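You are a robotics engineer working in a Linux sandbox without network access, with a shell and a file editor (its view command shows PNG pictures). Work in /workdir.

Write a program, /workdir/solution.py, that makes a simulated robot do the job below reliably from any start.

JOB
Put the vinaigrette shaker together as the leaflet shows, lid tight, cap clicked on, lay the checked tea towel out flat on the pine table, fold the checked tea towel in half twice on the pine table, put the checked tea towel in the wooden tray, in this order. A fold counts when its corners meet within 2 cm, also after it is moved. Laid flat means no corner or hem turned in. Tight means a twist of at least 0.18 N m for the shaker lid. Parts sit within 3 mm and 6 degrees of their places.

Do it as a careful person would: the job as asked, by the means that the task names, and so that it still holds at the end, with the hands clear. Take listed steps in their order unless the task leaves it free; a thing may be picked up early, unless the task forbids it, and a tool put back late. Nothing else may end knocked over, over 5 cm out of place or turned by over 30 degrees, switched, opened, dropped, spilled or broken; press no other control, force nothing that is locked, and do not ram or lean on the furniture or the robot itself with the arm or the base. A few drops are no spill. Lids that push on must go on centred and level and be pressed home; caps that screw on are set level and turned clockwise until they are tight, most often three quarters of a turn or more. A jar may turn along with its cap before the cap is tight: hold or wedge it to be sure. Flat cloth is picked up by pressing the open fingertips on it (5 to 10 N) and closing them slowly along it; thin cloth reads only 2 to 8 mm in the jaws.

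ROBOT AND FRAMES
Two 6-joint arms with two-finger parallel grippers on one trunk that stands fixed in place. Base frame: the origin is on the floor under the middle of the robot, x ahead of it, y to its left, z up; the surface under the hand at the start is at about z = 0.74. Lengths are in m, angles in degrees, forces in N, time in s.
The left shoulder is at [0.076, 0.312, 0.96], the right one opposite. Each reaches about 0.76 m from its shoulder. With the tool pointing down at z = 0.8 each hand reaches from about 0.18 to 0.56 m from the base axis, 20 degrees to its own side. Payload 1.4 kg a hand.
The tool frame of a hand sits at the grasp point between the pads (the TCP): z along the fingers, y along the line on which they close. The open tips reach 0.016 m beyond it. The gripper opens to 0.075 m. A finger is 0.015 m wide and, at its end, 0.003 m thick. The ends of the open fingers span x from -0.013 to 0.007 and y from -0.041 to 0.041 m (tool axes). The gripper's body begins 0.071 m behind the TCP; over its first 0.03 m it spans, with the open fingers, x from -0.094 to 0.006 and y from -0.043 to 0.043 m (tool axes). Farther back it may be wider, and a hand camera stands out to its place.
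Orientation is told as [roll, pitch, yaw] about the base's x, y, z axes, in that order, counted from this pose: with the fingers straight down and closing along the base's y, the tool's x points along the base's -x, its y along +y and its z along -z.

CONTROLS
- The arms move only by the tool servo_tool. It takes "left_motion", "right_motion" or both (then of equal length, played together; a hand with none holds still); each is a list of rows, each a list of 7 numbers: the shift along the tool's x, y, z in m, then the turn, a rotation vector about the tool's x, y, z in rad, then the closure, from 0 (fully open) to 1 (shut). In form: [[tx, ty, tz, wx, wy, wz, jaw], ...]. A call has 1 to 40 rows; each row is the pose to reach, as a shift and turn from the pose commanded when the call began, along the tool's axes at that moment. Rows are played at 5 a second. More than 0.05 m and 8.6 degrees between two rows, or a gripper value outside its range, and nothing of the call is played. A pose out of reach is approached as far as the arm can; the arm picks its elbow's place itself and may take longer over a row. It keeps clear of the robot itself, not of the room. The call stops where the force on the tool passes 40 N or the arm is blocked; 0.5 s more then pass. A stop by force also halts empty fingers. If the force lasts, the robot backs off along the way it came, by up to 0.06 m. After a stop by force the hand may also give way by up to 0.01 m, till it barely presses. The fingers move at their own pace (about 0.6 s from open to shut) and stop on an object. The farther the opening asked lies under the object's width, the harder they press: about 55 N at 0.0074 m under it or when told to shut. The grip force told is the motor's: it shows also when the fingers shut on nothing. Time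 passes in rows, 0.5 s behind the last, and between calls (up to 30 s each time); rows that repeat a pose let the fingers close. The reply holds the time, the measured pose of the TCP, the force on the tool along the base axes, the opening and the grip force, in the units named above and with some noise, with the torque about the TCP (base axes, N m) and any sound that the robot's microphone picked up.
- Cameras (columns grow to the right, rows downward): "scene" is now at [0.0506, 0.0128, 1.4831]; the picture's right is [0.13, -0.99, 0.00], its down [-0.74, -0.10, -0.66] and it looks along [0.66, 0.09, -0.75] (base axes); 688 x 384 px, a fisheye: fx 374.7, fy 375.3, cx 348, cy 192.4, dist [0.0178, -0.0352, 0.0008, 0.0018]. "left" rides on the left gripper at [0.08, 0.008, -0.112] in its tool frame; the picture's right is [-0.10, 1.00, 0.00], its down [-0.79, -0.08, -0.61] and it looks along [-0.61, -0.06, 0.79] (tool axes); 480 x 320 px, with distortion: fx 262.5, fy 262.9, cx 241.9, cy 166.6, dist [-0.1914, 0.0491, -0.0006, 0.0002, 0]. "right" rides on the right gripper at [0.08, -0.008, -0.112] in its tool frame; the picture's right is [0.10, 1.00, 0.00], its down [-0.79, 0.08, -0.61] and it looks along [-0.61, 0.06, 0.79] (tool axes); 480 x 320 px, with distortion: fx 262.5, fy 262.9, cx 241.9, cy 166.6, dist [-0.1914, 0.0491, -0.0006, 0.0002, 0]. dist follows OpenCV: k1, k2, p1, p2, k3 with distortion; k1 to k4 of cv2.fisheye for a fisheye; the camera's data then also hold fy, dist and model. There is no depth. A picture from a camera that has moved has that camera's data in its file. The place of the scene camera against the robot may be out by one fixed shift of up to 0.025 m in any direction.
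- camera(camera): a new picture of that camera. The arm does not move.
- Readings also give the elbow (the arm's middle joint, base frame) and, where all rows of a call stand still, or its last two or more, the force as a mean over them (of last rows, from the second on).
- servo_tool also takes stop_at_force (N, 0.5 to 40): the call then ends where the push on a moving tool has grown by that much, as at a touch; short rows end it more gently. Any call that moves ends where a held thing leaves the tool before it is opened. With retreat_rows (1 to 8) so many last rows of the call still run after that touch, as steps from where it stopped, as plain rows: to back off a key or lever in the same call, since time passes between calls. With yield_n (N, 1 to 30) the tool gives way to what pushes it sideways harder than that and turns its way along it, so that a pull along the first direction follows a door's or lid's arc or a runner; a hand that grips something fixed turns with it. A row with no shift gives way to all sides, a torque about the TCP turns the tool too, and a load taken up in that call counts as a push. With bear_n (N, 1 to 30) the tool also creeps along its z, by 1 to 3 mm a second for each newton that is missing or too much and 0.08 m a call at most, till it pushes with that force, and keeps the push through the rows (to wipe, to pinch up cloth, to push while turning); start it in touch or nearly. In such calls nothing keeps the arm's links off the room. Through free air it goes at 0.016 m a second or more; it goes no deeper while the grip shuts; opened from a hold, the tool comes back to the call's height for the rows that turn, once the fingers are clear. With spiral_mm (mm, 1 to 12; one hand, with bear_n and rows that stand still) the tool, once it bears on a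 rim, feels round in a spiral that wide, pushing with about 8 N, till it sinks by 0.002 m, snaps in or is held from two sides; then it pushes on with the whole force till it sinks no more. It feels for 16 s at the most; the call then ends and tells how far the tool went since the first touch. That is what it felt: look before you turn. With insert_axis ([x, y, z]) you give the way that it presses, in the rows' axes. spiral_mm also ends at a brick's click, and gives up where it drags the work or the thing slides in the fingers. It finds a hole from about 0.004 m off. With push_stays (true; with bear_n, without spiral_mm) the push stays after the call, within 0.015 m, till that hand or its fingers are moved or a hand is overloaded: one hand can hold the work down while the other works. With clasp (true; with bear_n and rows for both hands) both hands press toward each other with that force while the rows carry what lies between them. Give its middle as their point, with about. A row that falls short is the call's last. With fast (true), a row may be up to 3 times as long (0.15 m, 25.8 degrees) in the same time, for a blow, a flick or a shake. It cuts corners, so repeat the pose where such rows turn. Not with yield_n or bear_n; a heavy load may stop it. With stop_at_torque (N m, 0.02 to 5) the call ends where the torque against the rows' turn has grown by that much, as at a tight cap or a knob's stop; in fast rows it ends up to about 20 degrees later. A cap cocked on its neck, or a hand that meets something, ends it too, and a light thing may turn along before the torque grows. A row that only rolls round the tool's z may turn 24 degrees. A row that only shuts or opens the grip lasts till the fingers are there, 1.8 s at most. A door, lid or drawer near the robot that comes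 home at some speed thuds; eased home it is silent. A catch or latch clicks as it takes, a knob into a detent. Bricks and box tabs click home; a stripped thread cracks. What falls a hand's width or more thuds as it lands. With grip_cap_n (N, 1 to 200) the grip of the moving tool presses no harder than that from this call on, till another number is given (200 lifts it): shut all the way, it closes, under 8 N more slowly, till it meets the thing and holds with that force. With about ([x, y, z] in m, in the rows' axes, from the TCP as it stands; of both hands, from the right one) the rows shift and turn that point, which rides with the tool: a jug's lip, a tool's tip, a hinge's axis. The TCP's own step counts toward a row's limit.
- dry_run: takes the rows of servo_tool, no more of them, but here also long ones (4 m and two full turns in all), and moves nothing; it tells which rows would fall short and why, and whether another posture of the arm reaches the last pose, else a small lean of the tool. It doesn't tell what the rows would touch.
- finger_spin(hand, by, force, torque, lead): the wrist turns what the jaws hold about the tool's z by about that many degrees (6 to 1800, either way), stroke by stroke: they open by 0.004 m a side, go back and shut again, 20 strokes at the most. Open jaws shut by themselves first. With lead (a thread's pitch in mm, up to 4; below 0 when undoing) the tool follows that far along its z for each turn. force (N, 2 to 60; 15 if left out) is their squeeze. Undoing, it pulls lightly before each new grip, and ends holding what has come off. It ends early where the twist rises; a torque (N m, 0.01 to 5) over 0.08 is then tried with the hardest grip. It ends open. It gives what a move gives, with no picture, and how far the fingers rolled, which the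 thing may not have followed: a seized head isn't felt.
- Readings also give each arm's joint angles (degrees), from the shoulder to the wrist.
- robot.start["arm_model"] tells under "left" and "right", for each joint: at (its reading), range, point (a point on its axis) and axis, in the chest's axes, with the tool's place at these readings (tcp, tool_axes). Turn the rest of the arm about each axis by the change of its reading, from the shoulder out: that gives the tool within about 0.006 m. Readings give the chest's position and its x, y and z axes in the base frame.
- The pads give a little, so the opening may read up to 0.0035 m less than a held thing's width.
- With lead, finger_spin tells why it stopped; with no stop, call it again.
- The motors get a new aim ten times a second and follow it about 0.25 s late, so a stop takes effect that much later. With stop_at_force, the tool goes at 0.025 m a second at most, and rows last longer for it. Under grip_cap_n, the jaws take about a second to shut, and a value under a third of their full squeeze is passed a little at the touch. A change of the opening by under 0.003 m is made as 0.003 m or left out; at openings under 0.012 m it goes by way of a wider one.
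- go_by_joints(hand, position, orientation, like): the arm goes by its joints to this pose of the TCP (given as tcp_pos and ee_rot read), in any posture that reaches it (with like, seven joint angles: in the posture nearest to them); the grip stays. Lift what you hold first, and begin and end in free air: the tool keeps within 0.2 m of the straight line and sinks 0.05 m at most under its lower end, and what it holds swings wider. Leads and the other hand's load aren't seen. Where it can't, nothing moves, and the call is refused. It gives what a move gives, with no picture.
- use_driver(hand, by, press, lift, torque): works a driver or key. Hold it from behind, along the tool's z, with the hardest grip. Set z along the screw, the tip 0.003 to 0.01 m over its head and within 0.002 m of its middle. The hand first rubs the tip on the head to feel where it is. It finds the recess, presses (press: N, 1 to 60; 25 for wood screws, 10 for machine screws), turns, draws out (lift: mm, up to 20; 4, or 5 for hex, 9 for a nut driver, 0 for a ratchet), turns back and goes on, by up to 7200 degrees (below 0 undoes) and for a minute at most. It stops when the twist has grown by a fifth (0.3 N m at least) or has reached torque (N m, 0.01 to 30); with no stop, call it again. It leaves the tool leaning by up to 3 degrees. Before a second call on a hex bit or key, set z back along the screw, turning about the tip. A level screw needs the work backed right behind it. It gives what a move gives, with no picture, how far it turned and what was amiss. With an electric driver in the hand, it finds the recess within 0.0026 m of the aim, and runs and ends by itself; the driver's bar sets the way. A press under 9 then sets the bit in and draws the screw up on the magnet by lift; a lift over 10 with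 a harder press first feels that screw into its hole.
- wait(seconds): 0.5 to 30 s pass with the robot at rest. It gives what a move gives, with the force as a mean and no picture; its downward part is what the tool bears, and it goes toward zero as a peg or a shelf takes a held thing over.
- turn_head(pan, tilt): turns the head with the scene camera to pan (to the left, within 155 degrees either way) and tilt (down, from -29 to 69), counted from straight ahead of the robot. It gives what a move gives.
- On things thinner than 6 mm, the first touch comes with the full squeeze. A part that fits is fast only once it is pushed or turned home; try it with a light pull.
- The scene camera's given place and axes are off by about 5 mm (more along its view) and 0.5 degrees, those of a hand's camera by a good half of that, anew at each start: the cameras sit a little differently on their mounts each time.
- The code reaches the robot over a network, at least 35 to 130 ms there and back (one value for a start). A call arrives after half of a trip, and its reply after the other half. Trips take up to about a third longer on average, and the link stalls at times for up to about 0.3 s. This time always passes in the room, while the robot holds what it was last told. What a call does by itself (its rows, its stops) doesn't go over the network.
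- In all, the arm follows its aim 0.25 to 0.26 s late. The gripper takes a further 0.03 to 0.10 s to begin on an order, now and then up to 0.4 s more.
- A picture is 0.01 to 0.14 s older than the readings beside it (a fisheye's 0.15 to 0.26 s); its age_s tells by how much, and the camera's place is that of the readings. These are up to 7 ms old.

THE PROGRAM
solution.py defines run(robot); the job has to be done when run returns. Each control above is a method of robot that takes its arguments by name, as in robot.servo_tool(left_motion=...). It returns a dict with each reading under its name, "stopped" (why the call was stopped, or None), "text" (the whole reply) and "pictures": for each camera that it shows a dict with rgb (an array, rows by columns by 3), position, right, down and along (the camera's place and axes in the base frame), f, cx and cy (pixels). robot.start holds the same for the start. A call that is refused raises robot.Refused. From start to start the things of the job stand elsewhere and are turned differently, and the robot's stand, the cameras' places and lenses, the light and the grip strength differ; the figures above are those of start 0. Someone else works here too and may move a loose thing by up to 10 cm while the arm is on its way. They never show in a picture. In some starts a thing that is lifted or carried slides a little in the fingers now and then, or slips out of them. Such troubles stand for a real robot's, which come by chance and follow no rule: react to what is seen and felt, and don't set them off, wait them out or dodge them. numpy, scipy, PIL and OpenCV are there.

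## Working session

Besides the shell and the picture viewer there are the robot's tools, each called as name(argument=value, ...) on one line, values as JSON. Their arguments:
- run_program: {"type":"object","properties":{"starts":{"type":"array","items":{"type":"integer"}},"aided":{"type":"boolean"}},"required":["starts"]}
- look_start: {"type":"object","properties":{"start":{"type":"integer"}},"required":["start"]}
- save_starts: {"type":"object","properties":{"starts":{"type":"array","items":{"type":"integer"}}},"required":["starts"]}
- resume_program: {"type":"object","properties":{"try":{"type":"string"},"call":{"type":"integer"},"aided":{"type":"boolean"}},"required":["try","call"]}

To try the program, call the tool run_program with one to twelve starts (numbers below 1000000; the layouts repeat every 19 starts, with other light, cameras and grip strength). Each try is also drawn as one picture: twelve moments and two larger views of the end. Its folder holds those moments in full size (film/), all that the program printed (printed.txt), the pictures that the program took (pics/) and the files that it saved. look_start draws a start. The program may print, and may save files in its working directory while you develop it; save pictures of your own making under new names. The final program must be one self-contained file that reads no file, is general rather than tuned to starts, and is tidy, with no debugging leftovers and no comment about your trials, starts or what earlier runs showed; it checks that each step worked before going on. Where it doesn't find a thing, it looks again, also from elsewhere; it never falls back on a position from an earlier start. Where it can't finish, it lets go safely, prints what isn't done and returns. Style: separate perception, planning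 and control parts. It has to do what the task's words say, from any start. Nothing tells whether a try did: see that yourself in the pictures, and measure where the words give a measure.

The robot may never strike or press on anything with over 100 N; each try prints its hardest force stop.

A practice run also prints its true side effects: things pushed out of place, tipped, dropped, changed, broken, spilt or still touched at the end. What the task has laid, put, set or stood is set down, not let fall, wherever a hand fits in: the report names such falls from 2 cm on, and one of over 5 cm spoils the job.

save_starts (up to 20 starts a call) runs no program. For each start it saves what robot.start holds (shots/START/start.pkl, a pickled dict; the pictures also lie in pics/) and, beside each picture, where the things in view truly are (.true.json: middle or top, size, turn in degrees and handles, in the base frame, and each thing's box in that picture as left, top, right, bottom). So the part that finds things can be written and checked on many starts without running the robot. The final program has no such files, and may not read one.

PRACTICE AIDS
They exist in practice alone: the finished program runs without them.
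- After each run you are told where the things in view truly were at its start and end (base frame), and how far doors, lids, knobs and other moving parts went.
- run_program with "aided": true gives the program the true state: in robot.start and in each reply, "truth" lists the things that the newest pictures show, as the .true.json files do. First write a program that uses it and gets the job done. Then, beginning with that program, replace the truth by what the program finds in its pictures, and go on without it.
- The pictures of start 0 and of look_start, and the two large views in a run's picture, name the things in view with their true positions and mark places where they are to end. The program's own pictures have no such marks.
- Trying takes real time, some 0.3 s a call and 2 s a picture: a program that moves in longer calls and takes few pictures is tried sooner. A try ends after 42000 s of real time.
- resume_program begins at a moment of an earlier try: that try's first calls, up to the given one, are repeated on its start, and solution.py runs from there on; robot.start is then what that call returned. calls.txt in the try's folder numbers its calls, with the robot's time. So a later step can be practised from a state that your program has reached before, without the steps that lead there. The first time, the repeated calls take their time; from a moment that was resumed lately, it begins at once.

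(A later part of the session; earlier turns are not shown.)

```bash
cd /workdir/dev; cat src/32_cloth_planning.py src/64_stow.py src/70_run.py z1.py
```

```text
TIPS = vec(-0.001, 0, 0.016)
USUAL_TOWEL, NEAREST_HEM = (0.35, 0.49), 0.235
PRESS_DEPTH = 0.025


def plan_spread(layout):
    """Where the towel is to lie, with a long hem toward the robot: off the tray, and off the board if it can be."""
    options, paper = [], cKDTree(WORKTOP.points(0)[layout.leaflet][:, :2])
    tray, board = (slab.outline(0.02)[0] for slab in (layout.tray, layout.board))
    for y, yaw in itertools.product(np.arange(-0.25, 0.1, 0.005), range(-6, 7, 2)):
        spread = Slab(vec(NEAREST_HEM + USUAL_TOWEL[0] / 2, y), yaw, USUAL_TOWEL)
        wants = (3 * (0.03 - spread.distance(tray).min()), 0.025 - spread.distance(board).min(),
                 0.06 - paper.query(spread.outline(0.03)[0])[0].min())
        options.append((np.square(np.maximum(wants, 0)).sum() + (yaw / 300) ** 2 + (y / 30) ** 2, spread))
    return best(options)


def room_beyond(layout, spread):
    """How far from the middle of its place, away from the robot, the towel may hang without touching the leaflet."""
    paper = (WORKTOP.points(0)[layout.leaflet][:, :2] - spread.centre) @ spread.axes.T
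    ahead = paper[abs(paper[:, 1]) < spread.size[1] / 2 + 0.02, 0]
    return min(ahead.min(initial=1.0) - 0.015, 0.615 - spread.centre[0])


def lane(layout):
    """Between which values of y the pine is bare, from the tray to the board."""
    return layout.tray.corners()[:, 1].max(), layout.board.corners()[:, 1].min()


def tips_at(point, axes):
    """The tool's pose in which the fingertips stand on a point."""
    return Pose(point - axes @ TIPS + UP * 0.007 * abs(axes[2, 0]), axes)


def yaw_of(pose):
    """The yaw that a tool would have if it were swung to point down."""
    return bearing(-(rotation_between(pose.R[:, 2], -UP) @ pose.R[:, 0]))


def lean_of(pose):
    return unit(at_height(pose.R[:, 2], 0)) * angle_between(pose.R[:, 2], -UP)


@dataclass
class Station:
    """Where a hand that carries cloth is to have its fingertips, and its yaw.

    `lean` is the level vector, in degrees, along which it would like to point its fingers.
    """
    point: np.ndarray
    yaw: float
    lean: np.ndarray

    def toward(self, other, share):
        return Station(*(a + (b - a) * share for a, b in zip(vars(self).values(), vars(other).values())))

    @property
    def fingers(self):
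        return rotation(np.cross(self.lean, UP)) @ -UP


UPRIGHT = np.zeros(3)


def station_of(arm):
    """The station of an arm's target. The yaw is counted on from the arm's outward bearing."""
    pose, out = arm.target, arm.outward(arm.target.p)
    return Station(pose.to_base(TIPS), out + wrap(yaw_of(pose) - out), lean_of(pose))


@dataclass
class Grip:
    """How a hand took the cloth: its station, the bearing from there into the cloth, and how high the table read."""
    taken: Station
    inward: float
    sag: float

    def station(self, point, inward, lean=UPRIGHT):
        """The station at a point in which the cloth leaves the fingers as it did, but at the bearing `inward`."""
        turn = wrap(inward - self.inward)
        return Station(point + UP * self.sag, self.taken.yaw + turn, rotation(UP * turn) @ self.taken.lean + lean)


def subdivided(ways):
    """The ways, {arm: [Station]}, from where the arms are and in short steps that they take together."""
    ways = {arm: [station_of(arm)] + way for arm, way in ways.items()}
    counts = np.max([[math.ceil(max(norm(b.point - a.point) / 0.04, abs(b.yaw - a.yaw) / 15, 0.5))
                      for a, b in zip(way, way[1:])] for way in ways.values()], axis=0)
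    return {arm: [a.toward(b, k / count) for a, b, count in zip(way, way[1:], counts) for k in range(1, count + 1)]
            for arm, way in ways.items()}


def strain(arms, postures, stations):
    """How much {arm: joint angles} miss {arm: Station} and crowd the robot itself, as residuals."""
    residuals, postures = [], {arm: postures.get(arm, arm.goal) for arm in arms}
    for arm, station in stations.items():
        pose = arm.chain.true_pose(postures[arm], arm.errors)
        body, wrist = pose.to_base(BODY_CORNERS), pose.to_base(Chain.WRIST) - arm.chain.base
        residuals += [(pose.to_base(TIPS) - station.point) / 0.0002, wrap(yaw_of(pose) - station.yaw) / 2,
                      (pose.R[:, 2] - station.fingers) / 0.4, max(0.06 - wrist @ heading(postures[arm][0]), 0) / 0.004,
                      np.maximum(10 - np.minimum(postures[arm] - Chain.LOW, Chain.HIGH - postures[arm]), 0) / 1.5,
                      np.maximum(0.012 - body_gaps(arm.chain.balls(postures[arm])), 0) / 0.002,
                      np.maximum(0.012 - np.minimum(platform_gaps(body), body[:, 2] - TABLE - TRAY_HEIGHT), 0) / 0.002]
    return vec(*residuals, np.maximum(0.036 - arm_gaps(postures), 0) / 0.004)


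def plan_carry(arms, ways):
    """The poses along {arm: [Station]}. The hands lean as far as reach and the room between them call for."""
    tracks, routes, count = subdivided(ways), {arm: [] for arm in ways}, len(ways)
    low, high = np.tile(Chain.LOW + 2, count), np.tile(Chain.HIGH - 2, count)
    joints = np.clip(vec(*(arm.goal for arm in tracks)), low + 0.1, high - 0.1)
    for stations in zip(*tracks.values()):
        stations, last = dict(zip(tracks, stations)), joints
        joints = least_squares(lambda q: vec(strain(arms, dict(zip(tracks, q.reshape(-1, 6))), stations), (q - last) / 40),
                               last, bounds=(low, high), x_scale=10, ftol=1e-3, max_nfev=25).x
        for (arm, station), q in zip(stations.items(), joints.reshape(-1, 6)):
            routes[arm].append(arm.chain.true_pose(q, arm.errors))
            if norm(routes[arm][-1].to_base(TIPS) - station.point) > 0.03:
                raise Trouble(f"the {arm.name} arm does not reach {np.round(station.point, 2)}")
    return routes


def footing(layout, point, margin=0.008):
    """The point on the table, or on the board where that lies within a margin."""
    return at_height(point, TABLE + BOARD_HEIGHT * (layout.board.distance(point) < margin))


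def plan_pinch(arms, arm, point, yaws, room, gap):
    """A pose with both fingertips level on a point, at one of the yaws, a list of (cost, yaw); or None."""
    options, point = [], footing(room.layout, point)
    for (cost, yaw), pitch in itertools.product(yaws, (0, 8, -8, 16, -16, 24, -24, 32, -32, 40, -40)):
        pose = tips_at(point, tool_axes(yaw, pitch))
        cost += abs(pitch) / 24 + (pitch / 24) ** 2 + awkwardness(arm, pose, room, gap, sink=PRESS_DEPTH)
        if cost < math.inf:
            spare = min(arm_gap(arms, {arm: each}) for each in (pose, pose.raised(0.04)))
            options.append((cost + 8 * max(1 - spare / 0.04, 0) if spare > 0.005 else math.inf, pose))
    return best(options)


def astride(corner, facing=None):
    """The yaws at which the fingers stand on either side of a corner; by choice with the camera
    over the cloth if `facing` is true, and on the other side if it is false."""
    inward = bearing(corner.inward)
    return [(abs(turn) / 12 + 6 * (facing is not None and facing != (side == 180)), inward + side + turn)
            for side in (0, 180) for turn in (0, 15, -15, 30, -30, 45, -45)]


def first_corners(cloth):
    """Where to take a heap, in the order of how likely each place is one of the towel's own corners."""
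    if not len(cloth.contour):
        return []
    corners = sorted(cloth.corners, key=lambda corner: (not corner.sound, corner.angle > 105, abs(corner.angle - 90) if corner.sound else -corner.tip[0]))
    tips = [replace(tip, inward=heading(way + 180)) for way in (0, -90, 90, 180) if (tip := cloth.tip_toward(heading(way)))]
    lies_ahead = np.ptp(cloth.contour[:, 0]) > np.ptp(cloth.contour[:, 1])
    return [corner for corner in corners if corner.sound] + tips[:int(lies_ahead)] + corners + tips


def upper_half(cloth, left, right):
    """Which half lies on top when the towel trails toward the robot, doubled between corners at these two points.

    It is the one whose stripes show in the middle: 1 if its corner lies to the left, -1 to the right, 0 if unsure.
    """
    way = bearing(left - right)
    checks = (cloth.checks - (left + right)[:2] / 2) @ np.array([heading(way)[:2], heading(way + 90)[:2]]).T
    checks = checks[(abs(checks[:, 0]) < 0.13) & (checks[:, 1] < 0.08)]
    pairs = cKDTree(checks).query_pairs(1.3 * CHECK, output_type="ndarray")
    slants = np.angle((checks[pairs[:, 1]] - checks[pairs[:, 0]]) @ (1, 1j), deg=True) % 180
    families = [slants[abs(slants - middle) < 30] for middle in (45, 135)]
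    if min(map(len, families)) < 4:
        return 0
    skew = 180 - sum(map(np.median, families))
    trace("upper", skew)  #DBG
    return int(np.sign(skew)) if abs(skew) > 4 else 0


def third_corner(cloth, held, upper):
    """The corner of the upper half when the towel is doubled between two hands at {arm: point}.

    Returns the arm that a short hem joins to it, and the corner; None if it does not show.
    """
    options = []
    for corner, (arm, other) in itertools.product(cloth.corners, itertools.permutations(held)):
        if arm.side != -upper and 0.38 < norm(corner.tip - held[other]) < 0.49 and 0.18 < norm(corner.tip - held[arm]) < 0.36:
            run = len(cloth.run_to(corner).points)
            trace("third", arm.name, round(corner.angle), corner.sound, run, near_truth(corner.tip, 0.03))  #DBG
            options.append((-run if run >= (4 if upper else 18) else math.inf, (arm, corner)))
    return best(options)


def plan_landing(arms, arm, station, onward, room):
    """The station, leant so that both fingertips stand level on the table and can go on by a shift."""
    pose = plan_pinch(arms, arm, station.point + onward, [(abs(turn) / 8, station.yaw + turn) for turn in (0, 15, -15, 30, -30)], room, 0.05)
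    if pose is None:
        return station
    return Station(station.point, station.yaw + wrap(yaw_of(pose) - station.yaw), lean_of(pose))


def plan_setting_down(layout, stations):
    """The ways on which hands at {arm: Station} draw a towel to the middle of the bare pine."""
    middle, points = np.mean(lane(layout)), [station.point for station in stations.values()]
    half = min(norm(points[0] - points[-1]) / 2, 0.2)
    asides = (half, half) if len(points) > 1 else (-0.08, 0.1)
    return {arm: [replace(station, point=at_height(station.point, max(station.point[2], TABLE + 0.12)))]
            + [Station(vec(x, middle + arm.side * aside, TABLE + height), np.clip(station.yaw, -70, 70), UPRIGHT)
               for x, aside, height in zip((0.34, 0.46), asides, (0.3, 0.08))] for arm, station in stations.items()}


@dataclass
class Ridge:
    """Where a hand gathers a sheet along its edge: at a spot counted from the middle, and `inset` in from there at the
    bearing `inward` from the sheet's axis. The fingers point `pitch` degrees, give or take `leeway`, into the cloth."""
    spot: np.ndarray
    inward: float
    inset: float = 0.012
    pitch: float = 0
    leeway: float = 22


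def plan_ridge(arm, point, inward, room, gap, pitch, leeway):
    """A pose that gathers the cloth along a hem, with the fingers pointing about `pitch` into the cloth; or None."""
    poses = [(lean * side, tips_at(footing(room.layout, point), tool_axes(inward + 90 - 90 * side, lean)))
             for side in (1, -1) for lean in range(-42, 43, 3)]
    return best((((lean - pitch) / leeway) ** 2 + 0.5 * awkwardness(arm, pose, room, gap, sink=PRESS_DEPTH), pose) for lean, pose in poses)


def hovering(arm, pose):
    """The pose over another from which the hand's camera has a good view of what lies about the fingertips' place."""
    averted = max(-pose.R[2, 0], 0)
    swung = pose.turned(rotation(pose.R[:, 1] * 24 * averted), pose.to_base(Chain.WRIST)).shifted(vec(0, 0.04 * averted * arm.side, 0))
    return overhead(arm, swung, pose.p[2] + 0.065)


def any_yaw(arm, point):
    return [(abs(turn) / 45, arm.outward(point) + turn) for turn in range(-90, 91, 15)]


def plan_stroke(arms, arm, corner, room, gap):
    """The poses of fingertips that start on the cloth and turn a raised corner outward and down; or None."""
    for last in (0.012, 0.02):
        end = corner.tip + corner.inward * last
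        if pose := plan_pinch(arms, arm, end, any_yaw(arm, end), room, gap):
            arc = (0.06, 0), (0.058, 0.005), (0.046, 0.006), (0.037, 0.014), (0.027, 0.018), (last + 0.005, 0.014), (last, 0.007), (last, 0)
            return [pose.shifted(footing(room.layout, corner.tip + corner.inward * inside, 0.02 if height else 0.008)
                                 - footing(room.layout, end) + UP * height) for inside, height in arc]
    return None


def plan_slide(arm, middle, place, turn, room):
    """A pose that presses on a flat thing's middle and can go on to slide it to a place and turn it there; or None."""
    options = []
    for yaw, pitch in itertools.product(np.clip(-turn, -60, 90) + np.arange(-90, 91, 15), (0, 10, -10, 20, -20, 30)):
        poses = [tips_at(point, tool_axes(yaw + angle, pitch)) for point, angle in ((middle, 0), (place, 0), (place, turn / 2), (place, turn))]
        cost = max(awkwardness(arm, pose, room, WIDEST, sink=PRESS_DEPTH) for pose in poses)
        options.append((cost + abs(pitch) / 8 + abs(yaw + turn) / 60, poses[0]))
    return best(options)


def giving_way(arms, holder, other, poses):
    """The pose in which a hand keeps its fingertips where they are and leaves the other arm room for its poses."""
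    stations, postures = {holder: station_of(holder)}, [other.joints_for(pose) for pose in poses]
    fit = least_squares(lambda q: vec(*(strain(arms, {holder: q, other: posture}, stations) for posture in postures)),
                        np.clip(holder.goal, Chain.LOW + 2.1, Chain.HIGH - 2.1), bounds=(Chain.LOW + 2, Chain.HIGH - 2),
                        x_scale=10, ftol=1e-3, max_nfev=40)
    return holder.chain.true_pose(fit.x, holder.errors)


def rolled(pose, angle):
    """The pose, tipped about its fingertips so that one finger comes down and the other goes up."""
    return pose.turned(rotation(unit(np.cross(pose.R[:, 1], UP)) * angle), pose.to_base(TIPS))


def draping(height, tension):
    """How far short of its end a hand is that holds cloth at this height, with the weight of `tension` pulling it back."""
    hanging = math.sqrt(height * height + 2 * height * tension)
    return hanging - tension * math.asinh(hanging / tension)


def laying(drop, run_in, doubt, drag=0.028):
    """The (distance from the end, height) stations of hands that lay out cloth which hangs `drop` below them.

    They glide in over `run_in`, through the heights at which the hem may touch, so that the table draws it out instead
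    of turning it under. Then they go `drag` farther than the cloth is long, so that it stays taut.
    """
    glide = [(-run_in, doubt + 0.03), (-run_in, doubt), (-min(drag, 0.1 * run_in), -doubt)]
    stations = [(ahead - drop, drop + height) for ahead, height in glide]
    for height in np.arange(drop - doubt - 0.03, 0.025, -0.025):
        ahead = -drag * math.sqrt(height / drop) - draping(height, 0.4 * (drop - height))
        stations.append((max(ahead, stations[-1][0]), height))
    return stations + [(0, 0.008)]


def scooping(point, yaw, gap):
    """The pose of a right hand that reaches under a hem which runs at the bearing `yaw`, with its lower fingertip on a point.

    The fingers slant along the hem, which keeps the hand's camera off the robot.
    """
    axes = tool_axes(yaw, 45, yaw + 90) @ rotation(vec(0, 18, 0))
    return Pose(point - axes @ (TIPS - vec(0, gap / 2 + 0.002, 0)), axes)


def folding_over(rise):
    """The (distance from the lower edge, height, slope) stations of an edge that is laid back over cloth that lies.

    The more they `rise`, the longer the upper half gets. They end beyond the lower edge, which draws the upper half taut.
    """
    return [(0.2, 0.165 + rise, 90), (0.107, 0.124 + rise, 72), (0.048, 0.068 + rise / 2, 32), (-0.012, 0.014, 0)]


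class Stower(ClothHandler):
    """Moves the folded towel into the tray without letting it hang. The sheet's axis runs from its corners to its crease."""

    ROOM, BITE, LIFT = 0.12, 0.02, 0.05

    def slide(self, middle, place, turn):
        """Presses on the middle of a flat thing, slides it to a place and turns it there."""
        arm = self.rig.left if middle[1] > 0.15 else self.rig.right
        pose = plan_slide(arm, middle, place, turn, self.room)
        self.approach({arm: pose})
        self.press_on({arm: pose}, WIDEST, 8, 0.005)
        for shift, angle in (place - middle, 0), (0, turn / 2), (0, turn / 2):
            self.level([arm], WIDEST)
            pose = arm.target.shifted(shift + UP * 0.0008 * (arm.force[2] - 7))
            self.rig.straight({arm: pose.turned(rotation(UP * angle), pose.to_base(TIPS))}, pace=0.012, push={arm: arm.load}, free=False)
            trace("slid", arm.force)  #DBG
        self.rig.relax(arm)
        self.release(arm, gap=WIDEST)
        park(self.rig, arm)

    def square_up(self, sheet):
        """Brings the towel to lie beside the tray, with its crease toward it."""
        for _ in range(5):
            self.layout.follow_tray(self.rig.look())
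            tray = self.layout.tray
            place, turn = tray.at(0, TRAY_SIZE[1] / 2 + self.ROOM + sheet.half(0)), wrap(tray.yaw - 90 - sheet.yaw)
            trace("square", mm(sheet.at(0, 0) - place), round(turn), fold_truth(sheet.yaw))  #DBG
            if abs(turn) < 6 and norm(sheet.at(0, 0) - place) < 0.02:
                return sheet
            self.slide(sheet.at(0, 0), place, turn)
            sheet = Sheet(self.survey(), sheet.yaw + 0.8 * turn)
        raise Trouble("the folded towel does not slide into place")

    def take_crease(self, sheet):
        """Slides a finger under the middle of the crease and shuts the hand. Tells whether it holds all four layers."""
        right, inward, edge = self.rig.right, -heading(sheet.yaw), sheet.at(sheet.size[0] / 2, 0)
        way = rotation(UP * 25) @ inward
        start = scooping(edge - way * 0.025 + inward * 0.01, sheet.yaw + 90, 0.04)
        self.rig.travel(right, start.raised(0.04), hold=0)
        sag = self.press_on({right: start}, 0.04, 4.5, 0.005)[right]
        spy("edge", right)  #DBG
        for step, push in ((0, 0.8 * way - 2 * UP), (0.03, 1.5 * (way - UP))):
            self.rig.straight({right: right.pose.shifted(way * step)}, pace=0.005, least=2, push={right: push}, free=False, stop_at_force=15)
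        spy("under", right); trace("under", mm((right.pose.p - start.p) @ inward - 0.013), fold_truth(sheet.yaw), mm(C().mean(0)))  #DBG
        self.rig.straight({right: right.pose.raised(0.003)}, least=2, free=False)
        self.work_jaws({right: right.target.shifted(-right.target.R[:, 1] * 0.01)}, 0, rows=4)
        self.grips[right] = Grip(station_of(right), sheet.yaw + 180, sag)
        spy("shut", right); trace("shut", right.opening, fold_truth(sheet.yaw), level=0)  #DBG
        return right.opening > 0.002

    def leave_crease(self):
        right = self.rig.right
        self.grips.clear()
        self.work_jaws({right: right.target}, 0.022, rows=4)
        self.rig.straight({right: right.target.backed(0.035)}, pace=0.006, hold=0)
        self.release(right, gap=0.022)
        park(self.rig, right)

    def draw_in(self):
        """Draws the towel low over the tray's wall."""
        right, tray, wall = self.rig.right, self.layout.tray, TRAY_SIZE[1] / 2
        way = [(wall + self.ROOM - 0.01, 0.028), (wall + 0.07, self.LIFT), (wall, self.LIFT), (0.05, self.LIFT), (0, 0.9 * self.LIFT),
               (self.BITE + 0.02 - wall, 0.03)]
        self.carry({right: [self.grips[right].station(tray.at(0.005, across, TABLE + height), tray.yaw + 90, heading(tray.yaw - 90) * 10)
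                            for across, height in way]}, 0.01)

    def stow(self, sheet):
        for _ in range(3):
            sheet = self.square_up(sheet)
            mark(f"turned{ncall()}", self)  #DBG
            if self.take_crease(sheet):
                break
            self.leave_crease()
            sheet = Sheet(self.survey(), sheet.yaw)
        else:
            raise Trouble("the folded towel is not to be taken by its crease")
        self.draw_in()
        self.leave_crease()
        sheet = self.checked(self.layout.tray.yaw - 90, QUARTERED, "the folds have come apart on the way into the tray")
        trace("in tray", mm(self.layout.tray.distance(sheet.cloth.contour).max()), level=0)  #DBG
        if self.layout.tray.distance(sheet.cloth.contour).max() > 0.008:
            raise Untidy("the towel hangs over the tray's wall")

    def restore_board(self):
        """Slides the board back if the towel has dragged it along."""
        home = self.layout.board
        for _ in range(3):
            board = find_board(self.rig.look())
            turn = board and wrap(home.yaw - board.yaw, 180)
            if board is None or norm(board.centre - home.centre) < 0.035 and abs(turn) < 20:
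                return
            self.slide(board.at(0, 0, TABLE + BOARD_HEIGHT), home.at(0, 0, TABLE + BOARD_HEIGHT), turn)


def repeated(rig, step, recover, tries):
    """Does a step, and after a setback recovers and begins it again."""
    while tries and rig.has_time(-700):
        try:
            return step()
        except SETBACKS as trouble:
            report(trouble)
            recover()
            tries -= 1
    raise GaveUp("a step keeps failing")


def stages(rig):
    """Does the job, and yields the name of each stage as it is begun."""
    yield STAGES[0]
    layout, views = repeated(rig, lambda: calibrate(rig), lambda: withdraw(rig), 3)
    shaker = ShakerJob(rig, layout, views)
    PARTS[0] = shaker.parts  #DBG
    for step in shaker.steps():
        checkpoint(step.__name__, rig, (layout, shaker.parts))  #DBG
        repeated(rig, step, shaker.free_hands, 6)
    withdraw(rig)
    rig.look(); trace("shaker", round(rig.time), truths("lid", "cap"), level=0)  #DBG
    spreader, first, second, stower = (kind(rig, layout, shaker.parts.values()) for kind in (Spreader, FirstFold, SecondFold, Stower))
    for attempt in itertools.count():
        yield STAGES[1]
        sheet = spreader.spread(anew=attempt > 0)
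        trace("flat", round(rig.time), terse(mm(C()[:, 2] - TABLE), *sides()[1:8:2]), level=0)  #DBG
        with contextlib.suppress(*SETBACKS):
            yield STAGES[2]
            sheet = second.persist(second.fold, first.persist(first.fold, sheet, OPEN), HALVED)
            yield STAGES[3]
            stower.persist(stower.stow, sheet, QUARTERED)
            break
    yield STAGES[4]
    repeated(rig, stower.restore_board, stower.free_hands, 2)


STAGES = ("put the shaker together", "lay the towel out flat", "fold the towel twice", "put the towel in the tray",
          "see that the board is in its place")


def run(robot):
    rig, stage = Rig(robot), STAGES[0]
    try:
        for stage in stages(rig):
            print(f"Next: {stage}.")
    except GaveUp as reason:
        print(f"Stopped, as {reason}. Not done: {'; '.join(STAGES[STAGES.index(stage):])}.")
    else:
        print("The job is done.")
    finally:
        withdraw(rig)
real_run=run; _repeated=repeated; _print=print; FAILED=[]
def print(s,*a):
    if str(s)[0] in '[r' or str(s).startswith(('Stopped','It may')): _print(s,*a)
def repeated(rig,step,recover,tries):
    if tries<6: return _repeated(rig,step,recover,tries)
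    try:
        if not FAILED: _repeated(rig,step,recover,4)
    except Exception: FAILED.append(1); trace('SHAKER FAILED',traceback.format_exc()[-250:],level=0); withdraw(rig)
def body(robot):
    global RNG
    RNG=np.random.default_rng(int(robot.start['pictures']['scene']['rgb'].sum())); real_run(robot)
```

```bash
cd /workdir/dev; python3 - <<'E'
from ed import *
sub('24_parts.py',"guesses = [part_at(kind, part.middle, -part.axis)] * (kind.tall and part.fallen or kind is BOTTLE and first[1] < 0.42)","guesses = [part_at(kind, part.middle, -part.axis)] if kind.tall and part.fallen or kind is BOTTLE and first[1] < 0.42 else []")
E
cat src/26_cloth.py; sed -n '/def fold_truth/,/^def /p;/def sides/,/^def /p;/def uv/,/^def /p' dbg.py; cat y3.py; cat w2.py
```

```text
CLOTH = Grid((0.15, 0.72), (-0.76, 0.5), 0.002)
CLOTH_LEVEL = TABLE + 0.002
CHECK = 0.04
OPEN, HALVED, QUARTERED = (0.363, 0.498), (0.365, 0.249), (0.183, 0.249)


@dataclass
class Corner:
    """A corner of the cloth's outline: its tip, its bisector and the angle between its sides.

    It is `sound` if it lies flat and the stripes run along its sides, so that it is one of the towel's own.
    """
    tip: np.ndarray
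    inward: np.ndarray
    angle: float = 180
    sound: bool = False


def contour_of(mask, grid):
    """The outline of a mask, anticlockwise, with a point every millimetre."""
    contours, _ = cv2.findContours(mask.astype(np.uint8), cv2.RETR_EXTERNAL, cv2.CHAIN_APPROX_NONE)
    if not contours or cv2.contourArea(max(contours, key=len)) * grid.cell ** 2 < 4e-4:
        return np.zeros((0, 2))
    points = ndimage.gaussian_filter1d(grid.place(max(contours, key=len)[:, 0, ::-1]), 1.2, axis=0, mode="wrap")
    points = np.vstack([points, points[:1]])
    marks = np.r_[0, np.cumsum(norm(np.diff(points, axis=0)))]
    points = np.array([np.interp(np.arange(0, marks[-1], 0.001), marks, column) for column in points.T]).T
    return points if cross2(points, np.roll(points, -1, 0)).sum() > 0 else points[::-1]


def line_through(points):
    """A point on the line that fits the points best, and its direction from first to last."""
    way = np.linalg.svd(points - points.mean(0), full_matrices=False)[2][0]
    return points.mean(0), way * np.sign(way @ (points[-1] - points[0]))


def corners_of(contour, reach=35, bluntest=130):
    """The jutting corners of a contour, judged by `reach` millimetres of each side."""
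    if len(contour) < 3 * reach:
        return []
    back, ahead = (unit(np.roll(contour, shift, 0) - contour) for shift in (reach, -reach))
    angles = np.degrees(np.arctan2(cross2(ahead, back), (ahead * back).sum(1))) % 360
    corners = []
    for index in np.flatnonzero((angles == ndimage.minimum_filter1d(angles, reach + 1, mode="wrap")) & (angles < bluntest)):
        (a, u), (b, v) = (line_through(contour.take(index + way * np.arange(6, reach + 1), 0, mode="wrap"))
                          for way in (1, -1))
        tip = a + u * cross2(b - a, v) / max(cross2(u, v), 1e-6)
        if norm(tip - contour[index]) > 0.008:
            tip, u, v = contour[index], ahead[index], back[index]
        corners.append(Corner(vec(tip, TABLE), vec(unit(u + v), 0), angle_between(u, v)))
    return corners


def checks_in(red, mask, grid):
    """The middles of the red squares in which the towel's stripes cross."""
    red = ndimage.gaussian_filter(red, 0.0028 / grid.cell)
    peaks = np.argwhere((red == ndimage.maximum_filter(red, round(0.016 / grid.cell) | 1)) & mask & (red > 0.2))
    peaks = peaks[((peaks > 0) & (peaks < np.array(red.shape) - 1)).all(1)]
    if not len(peaks):
        return np.zeros((0, 2))
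    peaks = peaks[red[tuple(peaks.T)] > 0.62 * np.percentile(red[tuple(peaks.T)], 80)]
    middle = red[tuple(peaks.T)]
    sides = np.array([[red[tuple((peaks + way * step).T)] for step in np.eye(2, dtype=int)] for way in (-1, 1)])
    return grid.place(peaks + ((sides[1] - sides[0]) / np.maximum(4 * middle - 2 * sides.sum(0), 1e-6)).T)


class Weave:
    """A run of checks that belong to one unbroken piece of the cloth, grown from one of them.

    `weft` holds their places on the cloth itself and `points` those on the table.
    """

    def __init__(self, checks, seed, yaw, slack=0.007):
        self.weft, self.points = np.zeros((0, 2)), np.zeros((0, 2))
        if not len(checks):
            return
        tree, self.axes = cKDTree(checks), np.array([heading(yaw)[:2], heading(yaw + 90)[:2]])
        taken = {(0, 0): tree.query(seed[:2])[1]}
        while len(taken) > len(self.points):
            self.weft, self.points = CHECK * np.array(list(taken)), checks[list(taken.values())]
            for cell in sorted({(i + a, j + b) for i, j in taken for a, b in ((1, 0), (-1, 0), (0, 1), (0, -1))} - set(taken)):
                miss, index = tree.query(self.place(CHECK * vec(cell)))
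                if miss < slack and index not in taken.values():
                    taken[cell] = index

    def _near(self, spot):
        """The affine map from the cloth to the table that holds about a spot on the cloth."""
        offsets = self.weft - spot
        weights = 1 / (1 + (norm(offsets) / 0.05) ** 4)
        design = np.c_[offsets, np.ones(len(offsets))]
        stiff = np.diag([1, 1, 0]) * 2e-4 * weights.max()
        return np.linalg.solve(design.T * weights @ design + stiff,
                               design.T * weights @ self.points + stiff[:, :2] @ self.axes)

    def place(self, spot):
        """Where a spot of the cloth lies on the table."""
        return self._near(spot)[2]

    def spot(self, place):
        """Which spot of the cloth lies at a place on the table."""
        spot = self.weft[np.argmin(norm(self.points - place[:2]))]
        for _ in range(2):
            local = self._near(spot)
            spot = spot + np.linalg.solve(local[:2].T, place[:2] - local[2])
        return spot


class Cloth:
    """The towel as one view shows it, taken to lie on the table."""

    def __init__(self, view, layout, grid=CLOTH):
        colours = Colours(view)
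        self.grid, self.eye, self.mask = grid, view.pose.p, layout.towel(view, grid)
        self.contour = contour_of(self.mask, grid)
        self.checks = checks_in(view.from_above(colours.red, grid, CLOTH_LEVEL), self.mask, grid)
        shown = view.from_above((~colours.dark).astype(np.float32), grid) > 0.9
        shown[[0, -1]] = shown[:, [0, -1]] = False
        self.shown = grown(shown, -round(0.006 / grid.cell))
        self.corners = [replace(corner, sound=self._sound(corner)) for corner in corners_of(self.contour) if self.shows(corner.tip[None])[0]]

    def _sound(self, corner):
        near, yaw = self.checks[norm(self.checks - (corner.tip + corner.inward * 0.045)[:2]) < 0.065], bearing(corner.inward) + 45
        return (abs(corner.angle - 92) < 25 and len(Weave(near, corner.tip + corner.inward * 0.035, yaw).points) > 3
                and abs(weave_yaw(near, yaw) - yaw) < 14)

    def run_to(self, corner):
        """The unbroken run of checks that ends at a corner."""
        return Weave(self.checks, corner.tip + corner.inward * 0.035, bearing(corner.inward) + 45)

    def shows(self, points):
        """Which of the points are in the picture and not behind a gripper."""
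        return ndimage.map_coordinates(self.shown, self.grid.cells(points).T, order=0)

    def raised(self, point, z):
        """Where that which shows at a point of the table is if it has this height."""
        return point + (self.eye - point) * (z - point[2]) / (self.eye[2] - point[2])

    def corner_near(self, guess, within):
        """The corner that is most like an expected one, or None."""
        return best((norm(corner.tip - guess.tip) + angle_between(corner.inward, guess.inward) / 3000, corner)
                    for corner in self.corners
                    if norm(corner.tip - guess.tip) < within and angle_between(corner.inward, guess.inward) < 60)

    def edge_offset(self, start, along, outward, span, within=0.02):
        """How far the outline lies outward of an expected edge, over a span of its length; or None."""
        offsets = self.contour - start[:2]
        course = unit(np.roll(self.contour, -5, 0) - np.roll(self.contour, 5, 0))
        on_edge = (abs(offsets @ along[:2] - np.mean(span)) < np.ptp(span) / 2) & (abs(offsets @ outward[:2]) < within)
        on_edge &= (cross2(outward, course) > 0.85) & self.shows(self.contour)
        return np.median(offsets[on_edge] @ outward[:2]) if on_edge.sum() > 8 else None

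    def tip_toward(self, way, near=None, within=1.0):
        """The part of the outline that juts out farthest this way, or None."""
        points = self.contour if near is None else self.contour[norm(self.contour - near[:2]) < within]
        if not len(points):
            return None
        tip = vec(points[np.argmax(points @ way[:2])], TABLE)
        cells = self.grid.points(TABLE)[self.mask]
        return Corner(tip, unit(cells[norm(cells - tip) < 0.035].mean(0) - tip))

    def corner_toward(self, way, near=None, within=1.0):
        """The corner that points this way; failing that the outline's blunt tip; or None."""
        tip = self.tip_toward(way, near, within)
        return tip and (self.corner_near(Corner(tip.tip, -way), 0.03) or tip)

    def top(self):
        """The largest run of checks, which is that of the layer on top."""
        weaves, seeds = [Weave(self.checks[:0], None, 0)], self.checks
        while len(seeds) > 3 and len(weaves) < 9:
            seed = seeds[np.argmin(norm(seeds - seeds.mean(0)))]
            weaves.append(Weave(self.checks, seed, weave_yaw(self.checks[norm(self.checks - seed) < 0.065], 0), 0.005))
            seeds = seeds[cKDTree(weaves[-1].points).query(seeds)[0] > 0]
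        return max(weaves, key=lambda weave: len(weave.points))


def weave_yaw(checks, about):
    """The bearing of the stripes that run nearest to the bearing `about`."""
    pairs = cKDTree(checks).query_pairs(1.15 * CHECK, output_type="ndarray")
    steps = (checks[pairs[:, 1]] - checks[pairs[:, 0]]) @ (1, 1j)
    return about + wrap(np.angle((steps ** 4).sum(), deg=True) / 4 - about, 90)


class Sheet:
    """Cloth that lies as a rectangle, open or folded, measured on the weave of its top layer."""

    def __init__(self, cloth, yaw):
        if len(cloth.checks) < 9:
            raise Trouble("the towel's checks do not show")
        self.cloth, self.yaw = cloth, weave_yaw(cloth.checks, yaw)
        self.weave = Weave(cloth.checks, cloth.checks.mean(0), self.yaw)
        rim = np.array([self.weave.spot(point) for point in cloth.contour[::3]])
        low, high = np.percentile(rim, (4, 96), axis=0)
        shares = (2 * rim - low - high) / (high - low)
        low, high = np.array([[np.median(rim[side * shares[:, axis] >= abs(shares).max(1), axis]) for axis in (0, 1)]
                              for side in (-1, 1)])
        self.middle, self.size = (low + high) / 2, high - low
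        self.rim = rim - self.middle

    def at(self, along, across):
        """Where the spot lies that is so far from the middle, along the stripes of `yaw` and to their left."""
        return vec(self.weave.place(self.middle + (along, across)), TABLE)

    def half(self, axis):
        """Half of the sheet's true length along one of its axes."""
        end = np.eye(2)[axis] * self.size / 2
        return norm(self.at(*end) - self.at(*-end)) / 2

    def corner(self, along, across):
        """The corner that lies to these sides, 1 or -1, of the middle."""
        return Corner(self.at(*self.size / 2 * (along, across)), -heading(self.yaw + bearing((along, across))), 90, True)

    def sides(self):
        """How long the shorter of the two sides along each axis is."""
        tips = np.array([[self.corner(along, across).tip for across in (-1, 1)] for along in (-1, 1)])
        return vec(*(norm(np.diff(tips, axis=axis)).min() for axis in (0, 1)))

    def raggedness(self):
        """How far the outline falls short of the rectangle at most, at a side or at a corner."""
        corners = np.array(list(itertools.product((-0.5, 0.5), repeat=2))) * self.size
        return max(-(abs(self.rim) - self.size / 2).max(1).min(), cKDTree(self.rim).query(corners)[0].max())

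    def seen_again(self, spot, cloth):
        """Where a spot, counted from the middle, lies in a closer view of the cloth; None if that view differs."""
        if len(cloth.checks) < 4:
            return None
        misses, matches = cKDTree(cloth.checks).query(self.weave.points)
        anchor = np.argmin(norm(self.weave.points - self.at(*spot)[:2]) + 2 * misses)
        weave = Weave(cloth.checks, cloth.checks[matches[anchor]], self.yaw)
        if len(weave.points) < 4 or misses[anchor] > 0.024:
            return None
        return vec(weave.place(self.middle + spot - self.weave.weft[anchor]), TABLE)


def find_mouth(view, guess, yaw):
    """Where a ruck opens in a hem that runs at the bearing `yaw`, seen from outside the hem; None if it does not open."""
    along, across = heading(yaw), heading(yaw + 90)
    places, depths = np.arange(-0.028, 0.028, 0.001), np.arange(-0.015, 0.025, 0.0005)
    points = guess + places[:, None, None] * along + depths[:, None] * across
    edge = depths[np.argmax(sample(Colours(view).cloth, view.project(points)) > 0.45, axis=1)]
    hem = np.linspace(np.median(edge[:4]), np.median(edge[-4:]), len(edge))
    notch = np.clip(edge - hem - 0.001, 0, 0.004)
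    trace("mouth", mm(edge - hem)[::2], mm(hem.mean()), notch.sum() and mm(np.average(places, weights=notch)))  #DBG
    return guess + along * np.average(places, weights=notch) + across * hem.mean() if notch.sum() > 0.002 else None


def patch(point, reach=0.1):
    return Grid((point[0] - reach, point[0] + reach), (point[1] - reach, point[1] + reach), 0.001)
def sides():
    c=C(); return 'sides',mm(norm(c-np.roll(c,-1,0))),'diag',mm(norm(c[:2]-c[2:])),'open',TRUTH.get('checked tea towel',{}).get('lies_open'),'top',TRUTH.get('checked tea towel',{}).get('top_z')
def uv(way):
def uv(way):
    c=C(); k=np.argmax(c[:,2]); return 'uv',mm((c-c[k])@np.array([heading(way),heading(way+90)]).T),'z',mm(c[:,2]-TABLE),'max',mm(norm(c[:,None]-c).max())
PARTS=[{}]
def mark(name,job): checkpoint(name,job.rig,(job.layout,PARTS[0],{a.name:g for a,g in job.grips.items()}))
def fold_truth(way,half=False):
    c=C(); c=np.c_[c@np.array([heading(way),heading(way+90)]).T,c[:,2]-TABLE]
    if not c[:,:2].any(): return ''
    if half:
        c=c[np.lexsort((c[:,2],c[:,0]>c[:,0].mean()))]; return terse('near',mm((c[1]-c[0])[:2]),'far',mm((c[3]-c[2])[:2]),'z',mm(c[:,2]))
    c=c[np.argsort(c[:,2])]; return terse(mm((c[1:]-c[0])[:,:2]),'z',mm(c[:,2]),'max',mm(norm(c[:,None]-c).max()))
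class OutOfTime(BaseException): pass
BUDGET=[900]; CYC=[0]; _mark=mark
def now(): return next((c[2]['time'] for c in LOG['calls'][::-1] if 'time' in c[2]),0)
def mark(name,job):
    _mark('abcdefghijklmnop'[CYC[0]]+name,job)
    if name.startswith('laid'):
        o=TRUTH['checked tea towel']['lies_open']
        if now()>BUDGET[0]-(0 if o>0.94 else 100 if o>0.75 else 250): raise OutOfTime
RNG=np.random.default_rng(1)
def pick(*a): return a[RNG.integers(len(a))]
ORD=[np.arange(4)]
def order():
    a=C(); ORD[0]=np.argsort((a[:,0]>a[:,0].mean())*2+(a[:,1]<a[:,1].mean()))
def rel(way):
    c=C()[ORD[0]]; return np.c_[c@np.array([heading(way),heading(way+90)]).T,c[:,2]-TABLE]
def terse(*a): return str(a).replace(',','').replace("'",'')[1:-1]
def one(way=80):
    c=rel(way); return terse(mm((c[0]-c[1])[:2]),mm((c[2]-c[3])[:2]),'z',mm(c[:,2]))
def two(way=-35):
    c=rel(way)[[1,0,2,3]]; return terse(mm((c[1:]-c[0])[:,:2]),'z',mm(c[:,2]),'max',mm(norm(c[:,None]-c).max()))
def looks(job,tip,inward):
    with contextlib.suppress(Trouble): job.close_look(tip)
    park(job.rig)
def pats(job,S,*which):
    for w in which:
        c=S.corner(*w); arm=min(job.rig.arms,key=lambda a:norm(c.tip-a.chain.base))
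        if norm(job.rig.other(arm).target.p-parking(job.rig.other(arm)).p)>0.05: park(job.rig,job.rig.other(arm))
        job.pat({arm:c})
    park(job.rig)
def lay(job,span,geo,word,show,n,pull):
    for k in range(n):
        o=dict(back=pick(15,45),drag=pick(0.0,0.02,0.05),doubt=pick(0.01,0.02),floor=pick(0.004,0.014),grip=pick(0.15,0.4,0.9))
        if k==n-1: o=dict(back=40,drag=0.025,doubt=0.015,floor=0.008,grip=0.4)
        job.lay_doubled(span,*geo,pull,**o,again=k>0); trace(word,k,*o.values(),show())
def F1(job,S):
    job.RIDGE_GAP,job.RIDGE_FORCE=pick(0.056,0.074),11; geo=job.take_across(S); pull=pick(1.5,4)
    span=job.lift_doubled(geo[0]+0.045,pull); lay(job,span,geo,'lay1',one,4,pull)
    job.leave_crease(80,0.05); S=Sheet(job.survey(),0); trace('fold1',job.RIDGE_GAP,pull,mm(S.size),one(),level=0); mark('fold1',job)
    if pick(0,1):
        pats(job,S,(-1,1),(1,1)); S=Sheet(job.survey(),0); trace('iron1',mm(S.size),one(),level=0); mark('iron1',job)
    return S
def F2(job,S):
    job.RIDGE_GAP,job.RIDGE_FORCE=0.074,pick(12,20); o=dict(inset=pick(0.006,0.012),pitch=27); geo=job.take_again(S,**o); pull=pick(1,3)
    span=job.lift_doubled(geo[0]+0.045,pull); lay(job,span,geo,'lay2',two,4,pull); wipe=pick(0,0.05)
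    job.leave_crease(-35,wipe); S=Sheet(job.survey(),-35); trace('fold2',job.RIDGE_FORCE,o['inset'],pull,wipe,mm(S.size),two(),level=0); mark('fold2',job)
    pats(job,S,(1,-1)); S=Sheet(job.survey(),-35); trace('iron2',mm(S.size),two(),level=0)
    pats(job,S,(-1,-1)); S=Sheet(job.survey(),-35); trace('pat2',mm(S.size),two(),level=0); mark('pat2',job)
    c=S.corner(-1,-1); looks(job,c.tip+c.inward*0.02,c.inward); return S
def cycle(job,*hints):
    S=job.spread(*hints); order(); mark('flat',job); trace('flat',round(now()),ORD[0][0],terse(mm(C()[:,2]-TABLE),*sides()[1:6:2]),level=0)
    S=F2(other(job,Folder),F1(other(job,Folder),S))
    return [S.corner(-1,-1)]
def towels(job):
    hints=[]
    with contextlib.suppress(OutOfTime):
        for CYC[0] in range(12):
            try: hints=cycle(job,*hints)
            except Trouble as t:
                trace('TROUBLE',str(t)[:60],traceback.extract_tb(t.__traceback__)[3].name,level=0); hints=[]
                job.grips={a:Grip(station_of(a),0,0) for a in job.rig.arms if a.gap<0.004}; job.free_hands()
def body(robot):
    global RNG
    RNG=np.random.default_rng(int(robot.start['pictures']['scene']['rgb'].sum()))
    rig=Rig(robot); layout,views=calibrate(rig); job=ShakerJob(rig,layout,views); arm=rig.left
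    for kind in sorted(job.parts,key=lambda k:not k.tall):
        if kind in job.parts and plan_spread(layout).distance(job.parts[kind].middle)<0.03+0.07*kind.tall:
            try:
                part=job.upright(kind); job.pick(kind,plan_grasp(arm,part,job.room(kind))); job.put(standing(kind,plan_stand(arm,job.room())))
            except Trouble as t: trace('clearing',t); job.free_hands()
    park(rig); PARTS[0]=job.parts; trace('cleared',now()); towels(Spreader(rig,layout,job.parts.values()))
"""w2.py PREFIX WORD [cols scale] : scene views taken just before trace lines with WORD"""
from env import *
from v9 import mark
import glob
ims=[]
for d in sorted([g for p in sys.argv[1].split(',') for g in glob.glob(f'/workdir/runs/{p}*')]):
    r=d.split('/')[-1]
    try: L=load_log(r)
    except Exception as e: print(r,e); continue
    for l in L['lines']:
        if l.split(' ')[1:2] and l.split(' ')[1] in sys.argv[2].split(','):
            n=int(l[1:l.index(']')]); vs=[v for v in L['views'] if v.fisheye and v.call<=n]
            im=cv2.resize(mark(vs[-1])[90:370,130:570],(550,350),interpolation=cv2.INTER_CUBIC)
            cv2.putText(im,f"{r[9:]}:{n} {l.split(' ')[1]}",(4,20),0,0.7,(255,255,0),2); ims.append(im)
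print(len(ims)); show(ims[:30],int(sys.argv[3]) if len(sys.argv)>3 else 5,float(sys.argv[4]) if len(sys.argv)>4 else 0.65)
```

```bash
cd /workdir/runs; ls 109_start153; grep -h -i "fold1\|folded\|F1" 109_start*/trace.txt | cut -c1-220 | head -30; ls -d 10[0-9]_* 11[0-9]_* | tr '\n' ' '
```

```text
calls.txt
film
film.png
log.pkl
pics
printed.txt
solution.py
trace.txt
views000.pkl
views001.pkl
views002.pkl
[346] fold1 0.056 1.5 [365, 248] [3 -2] [11 -8] z [1 1 1 4]
[346] checkpoint afold1
[336] fold1 0.056 4 [365, 248] [4 9] [1 5] z [1 2 1 4]
[336] checkpoint afold1
[269] fold1 0.056 1.5 [364, 249] [0 -7] [5 -6] z [1 5 1 2]
[269] checkpoint afold1
[294] fold1 0.074 1.5 [363, 250] [1 -1] [9 -5] z [1 5 1 7]
[294] checkpoint afold1
100_start62 101_start62 102_start62 103_start76 103_start77 103_start78 103_start79 103_start80 103_start81 103_start82 103_start83 103_start85 103_start88 103_start90 103_start92 104_start100 104_start103 104_start104 104_start105 104_start106 104_start108 104_start110 104_start112 104_start113 104_start95 104_start96 104_start98 105_start114 105_start115 105_start116 105_start117 105_start118 105_start120 105_start121 105_start123 105_start126 105_start128 105_start130 105_start132 106_start117 107_start123 108_start133 108_start134 108_start135 108_start137 108_start139 108_start140 108_start142 108_start145 108_start146 108_start147 108_start149 108_start150 109_start152 109_start153 109_start154 109_start155 109_start156 109_start158 109_start159 109_start161 109_start163 109_start164 109_start166 109_start167 110_start159 111_start159 112_start159 113_start159 114_start159 115_start159 116_start159 117_start159 118_start159 119_start159 
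```

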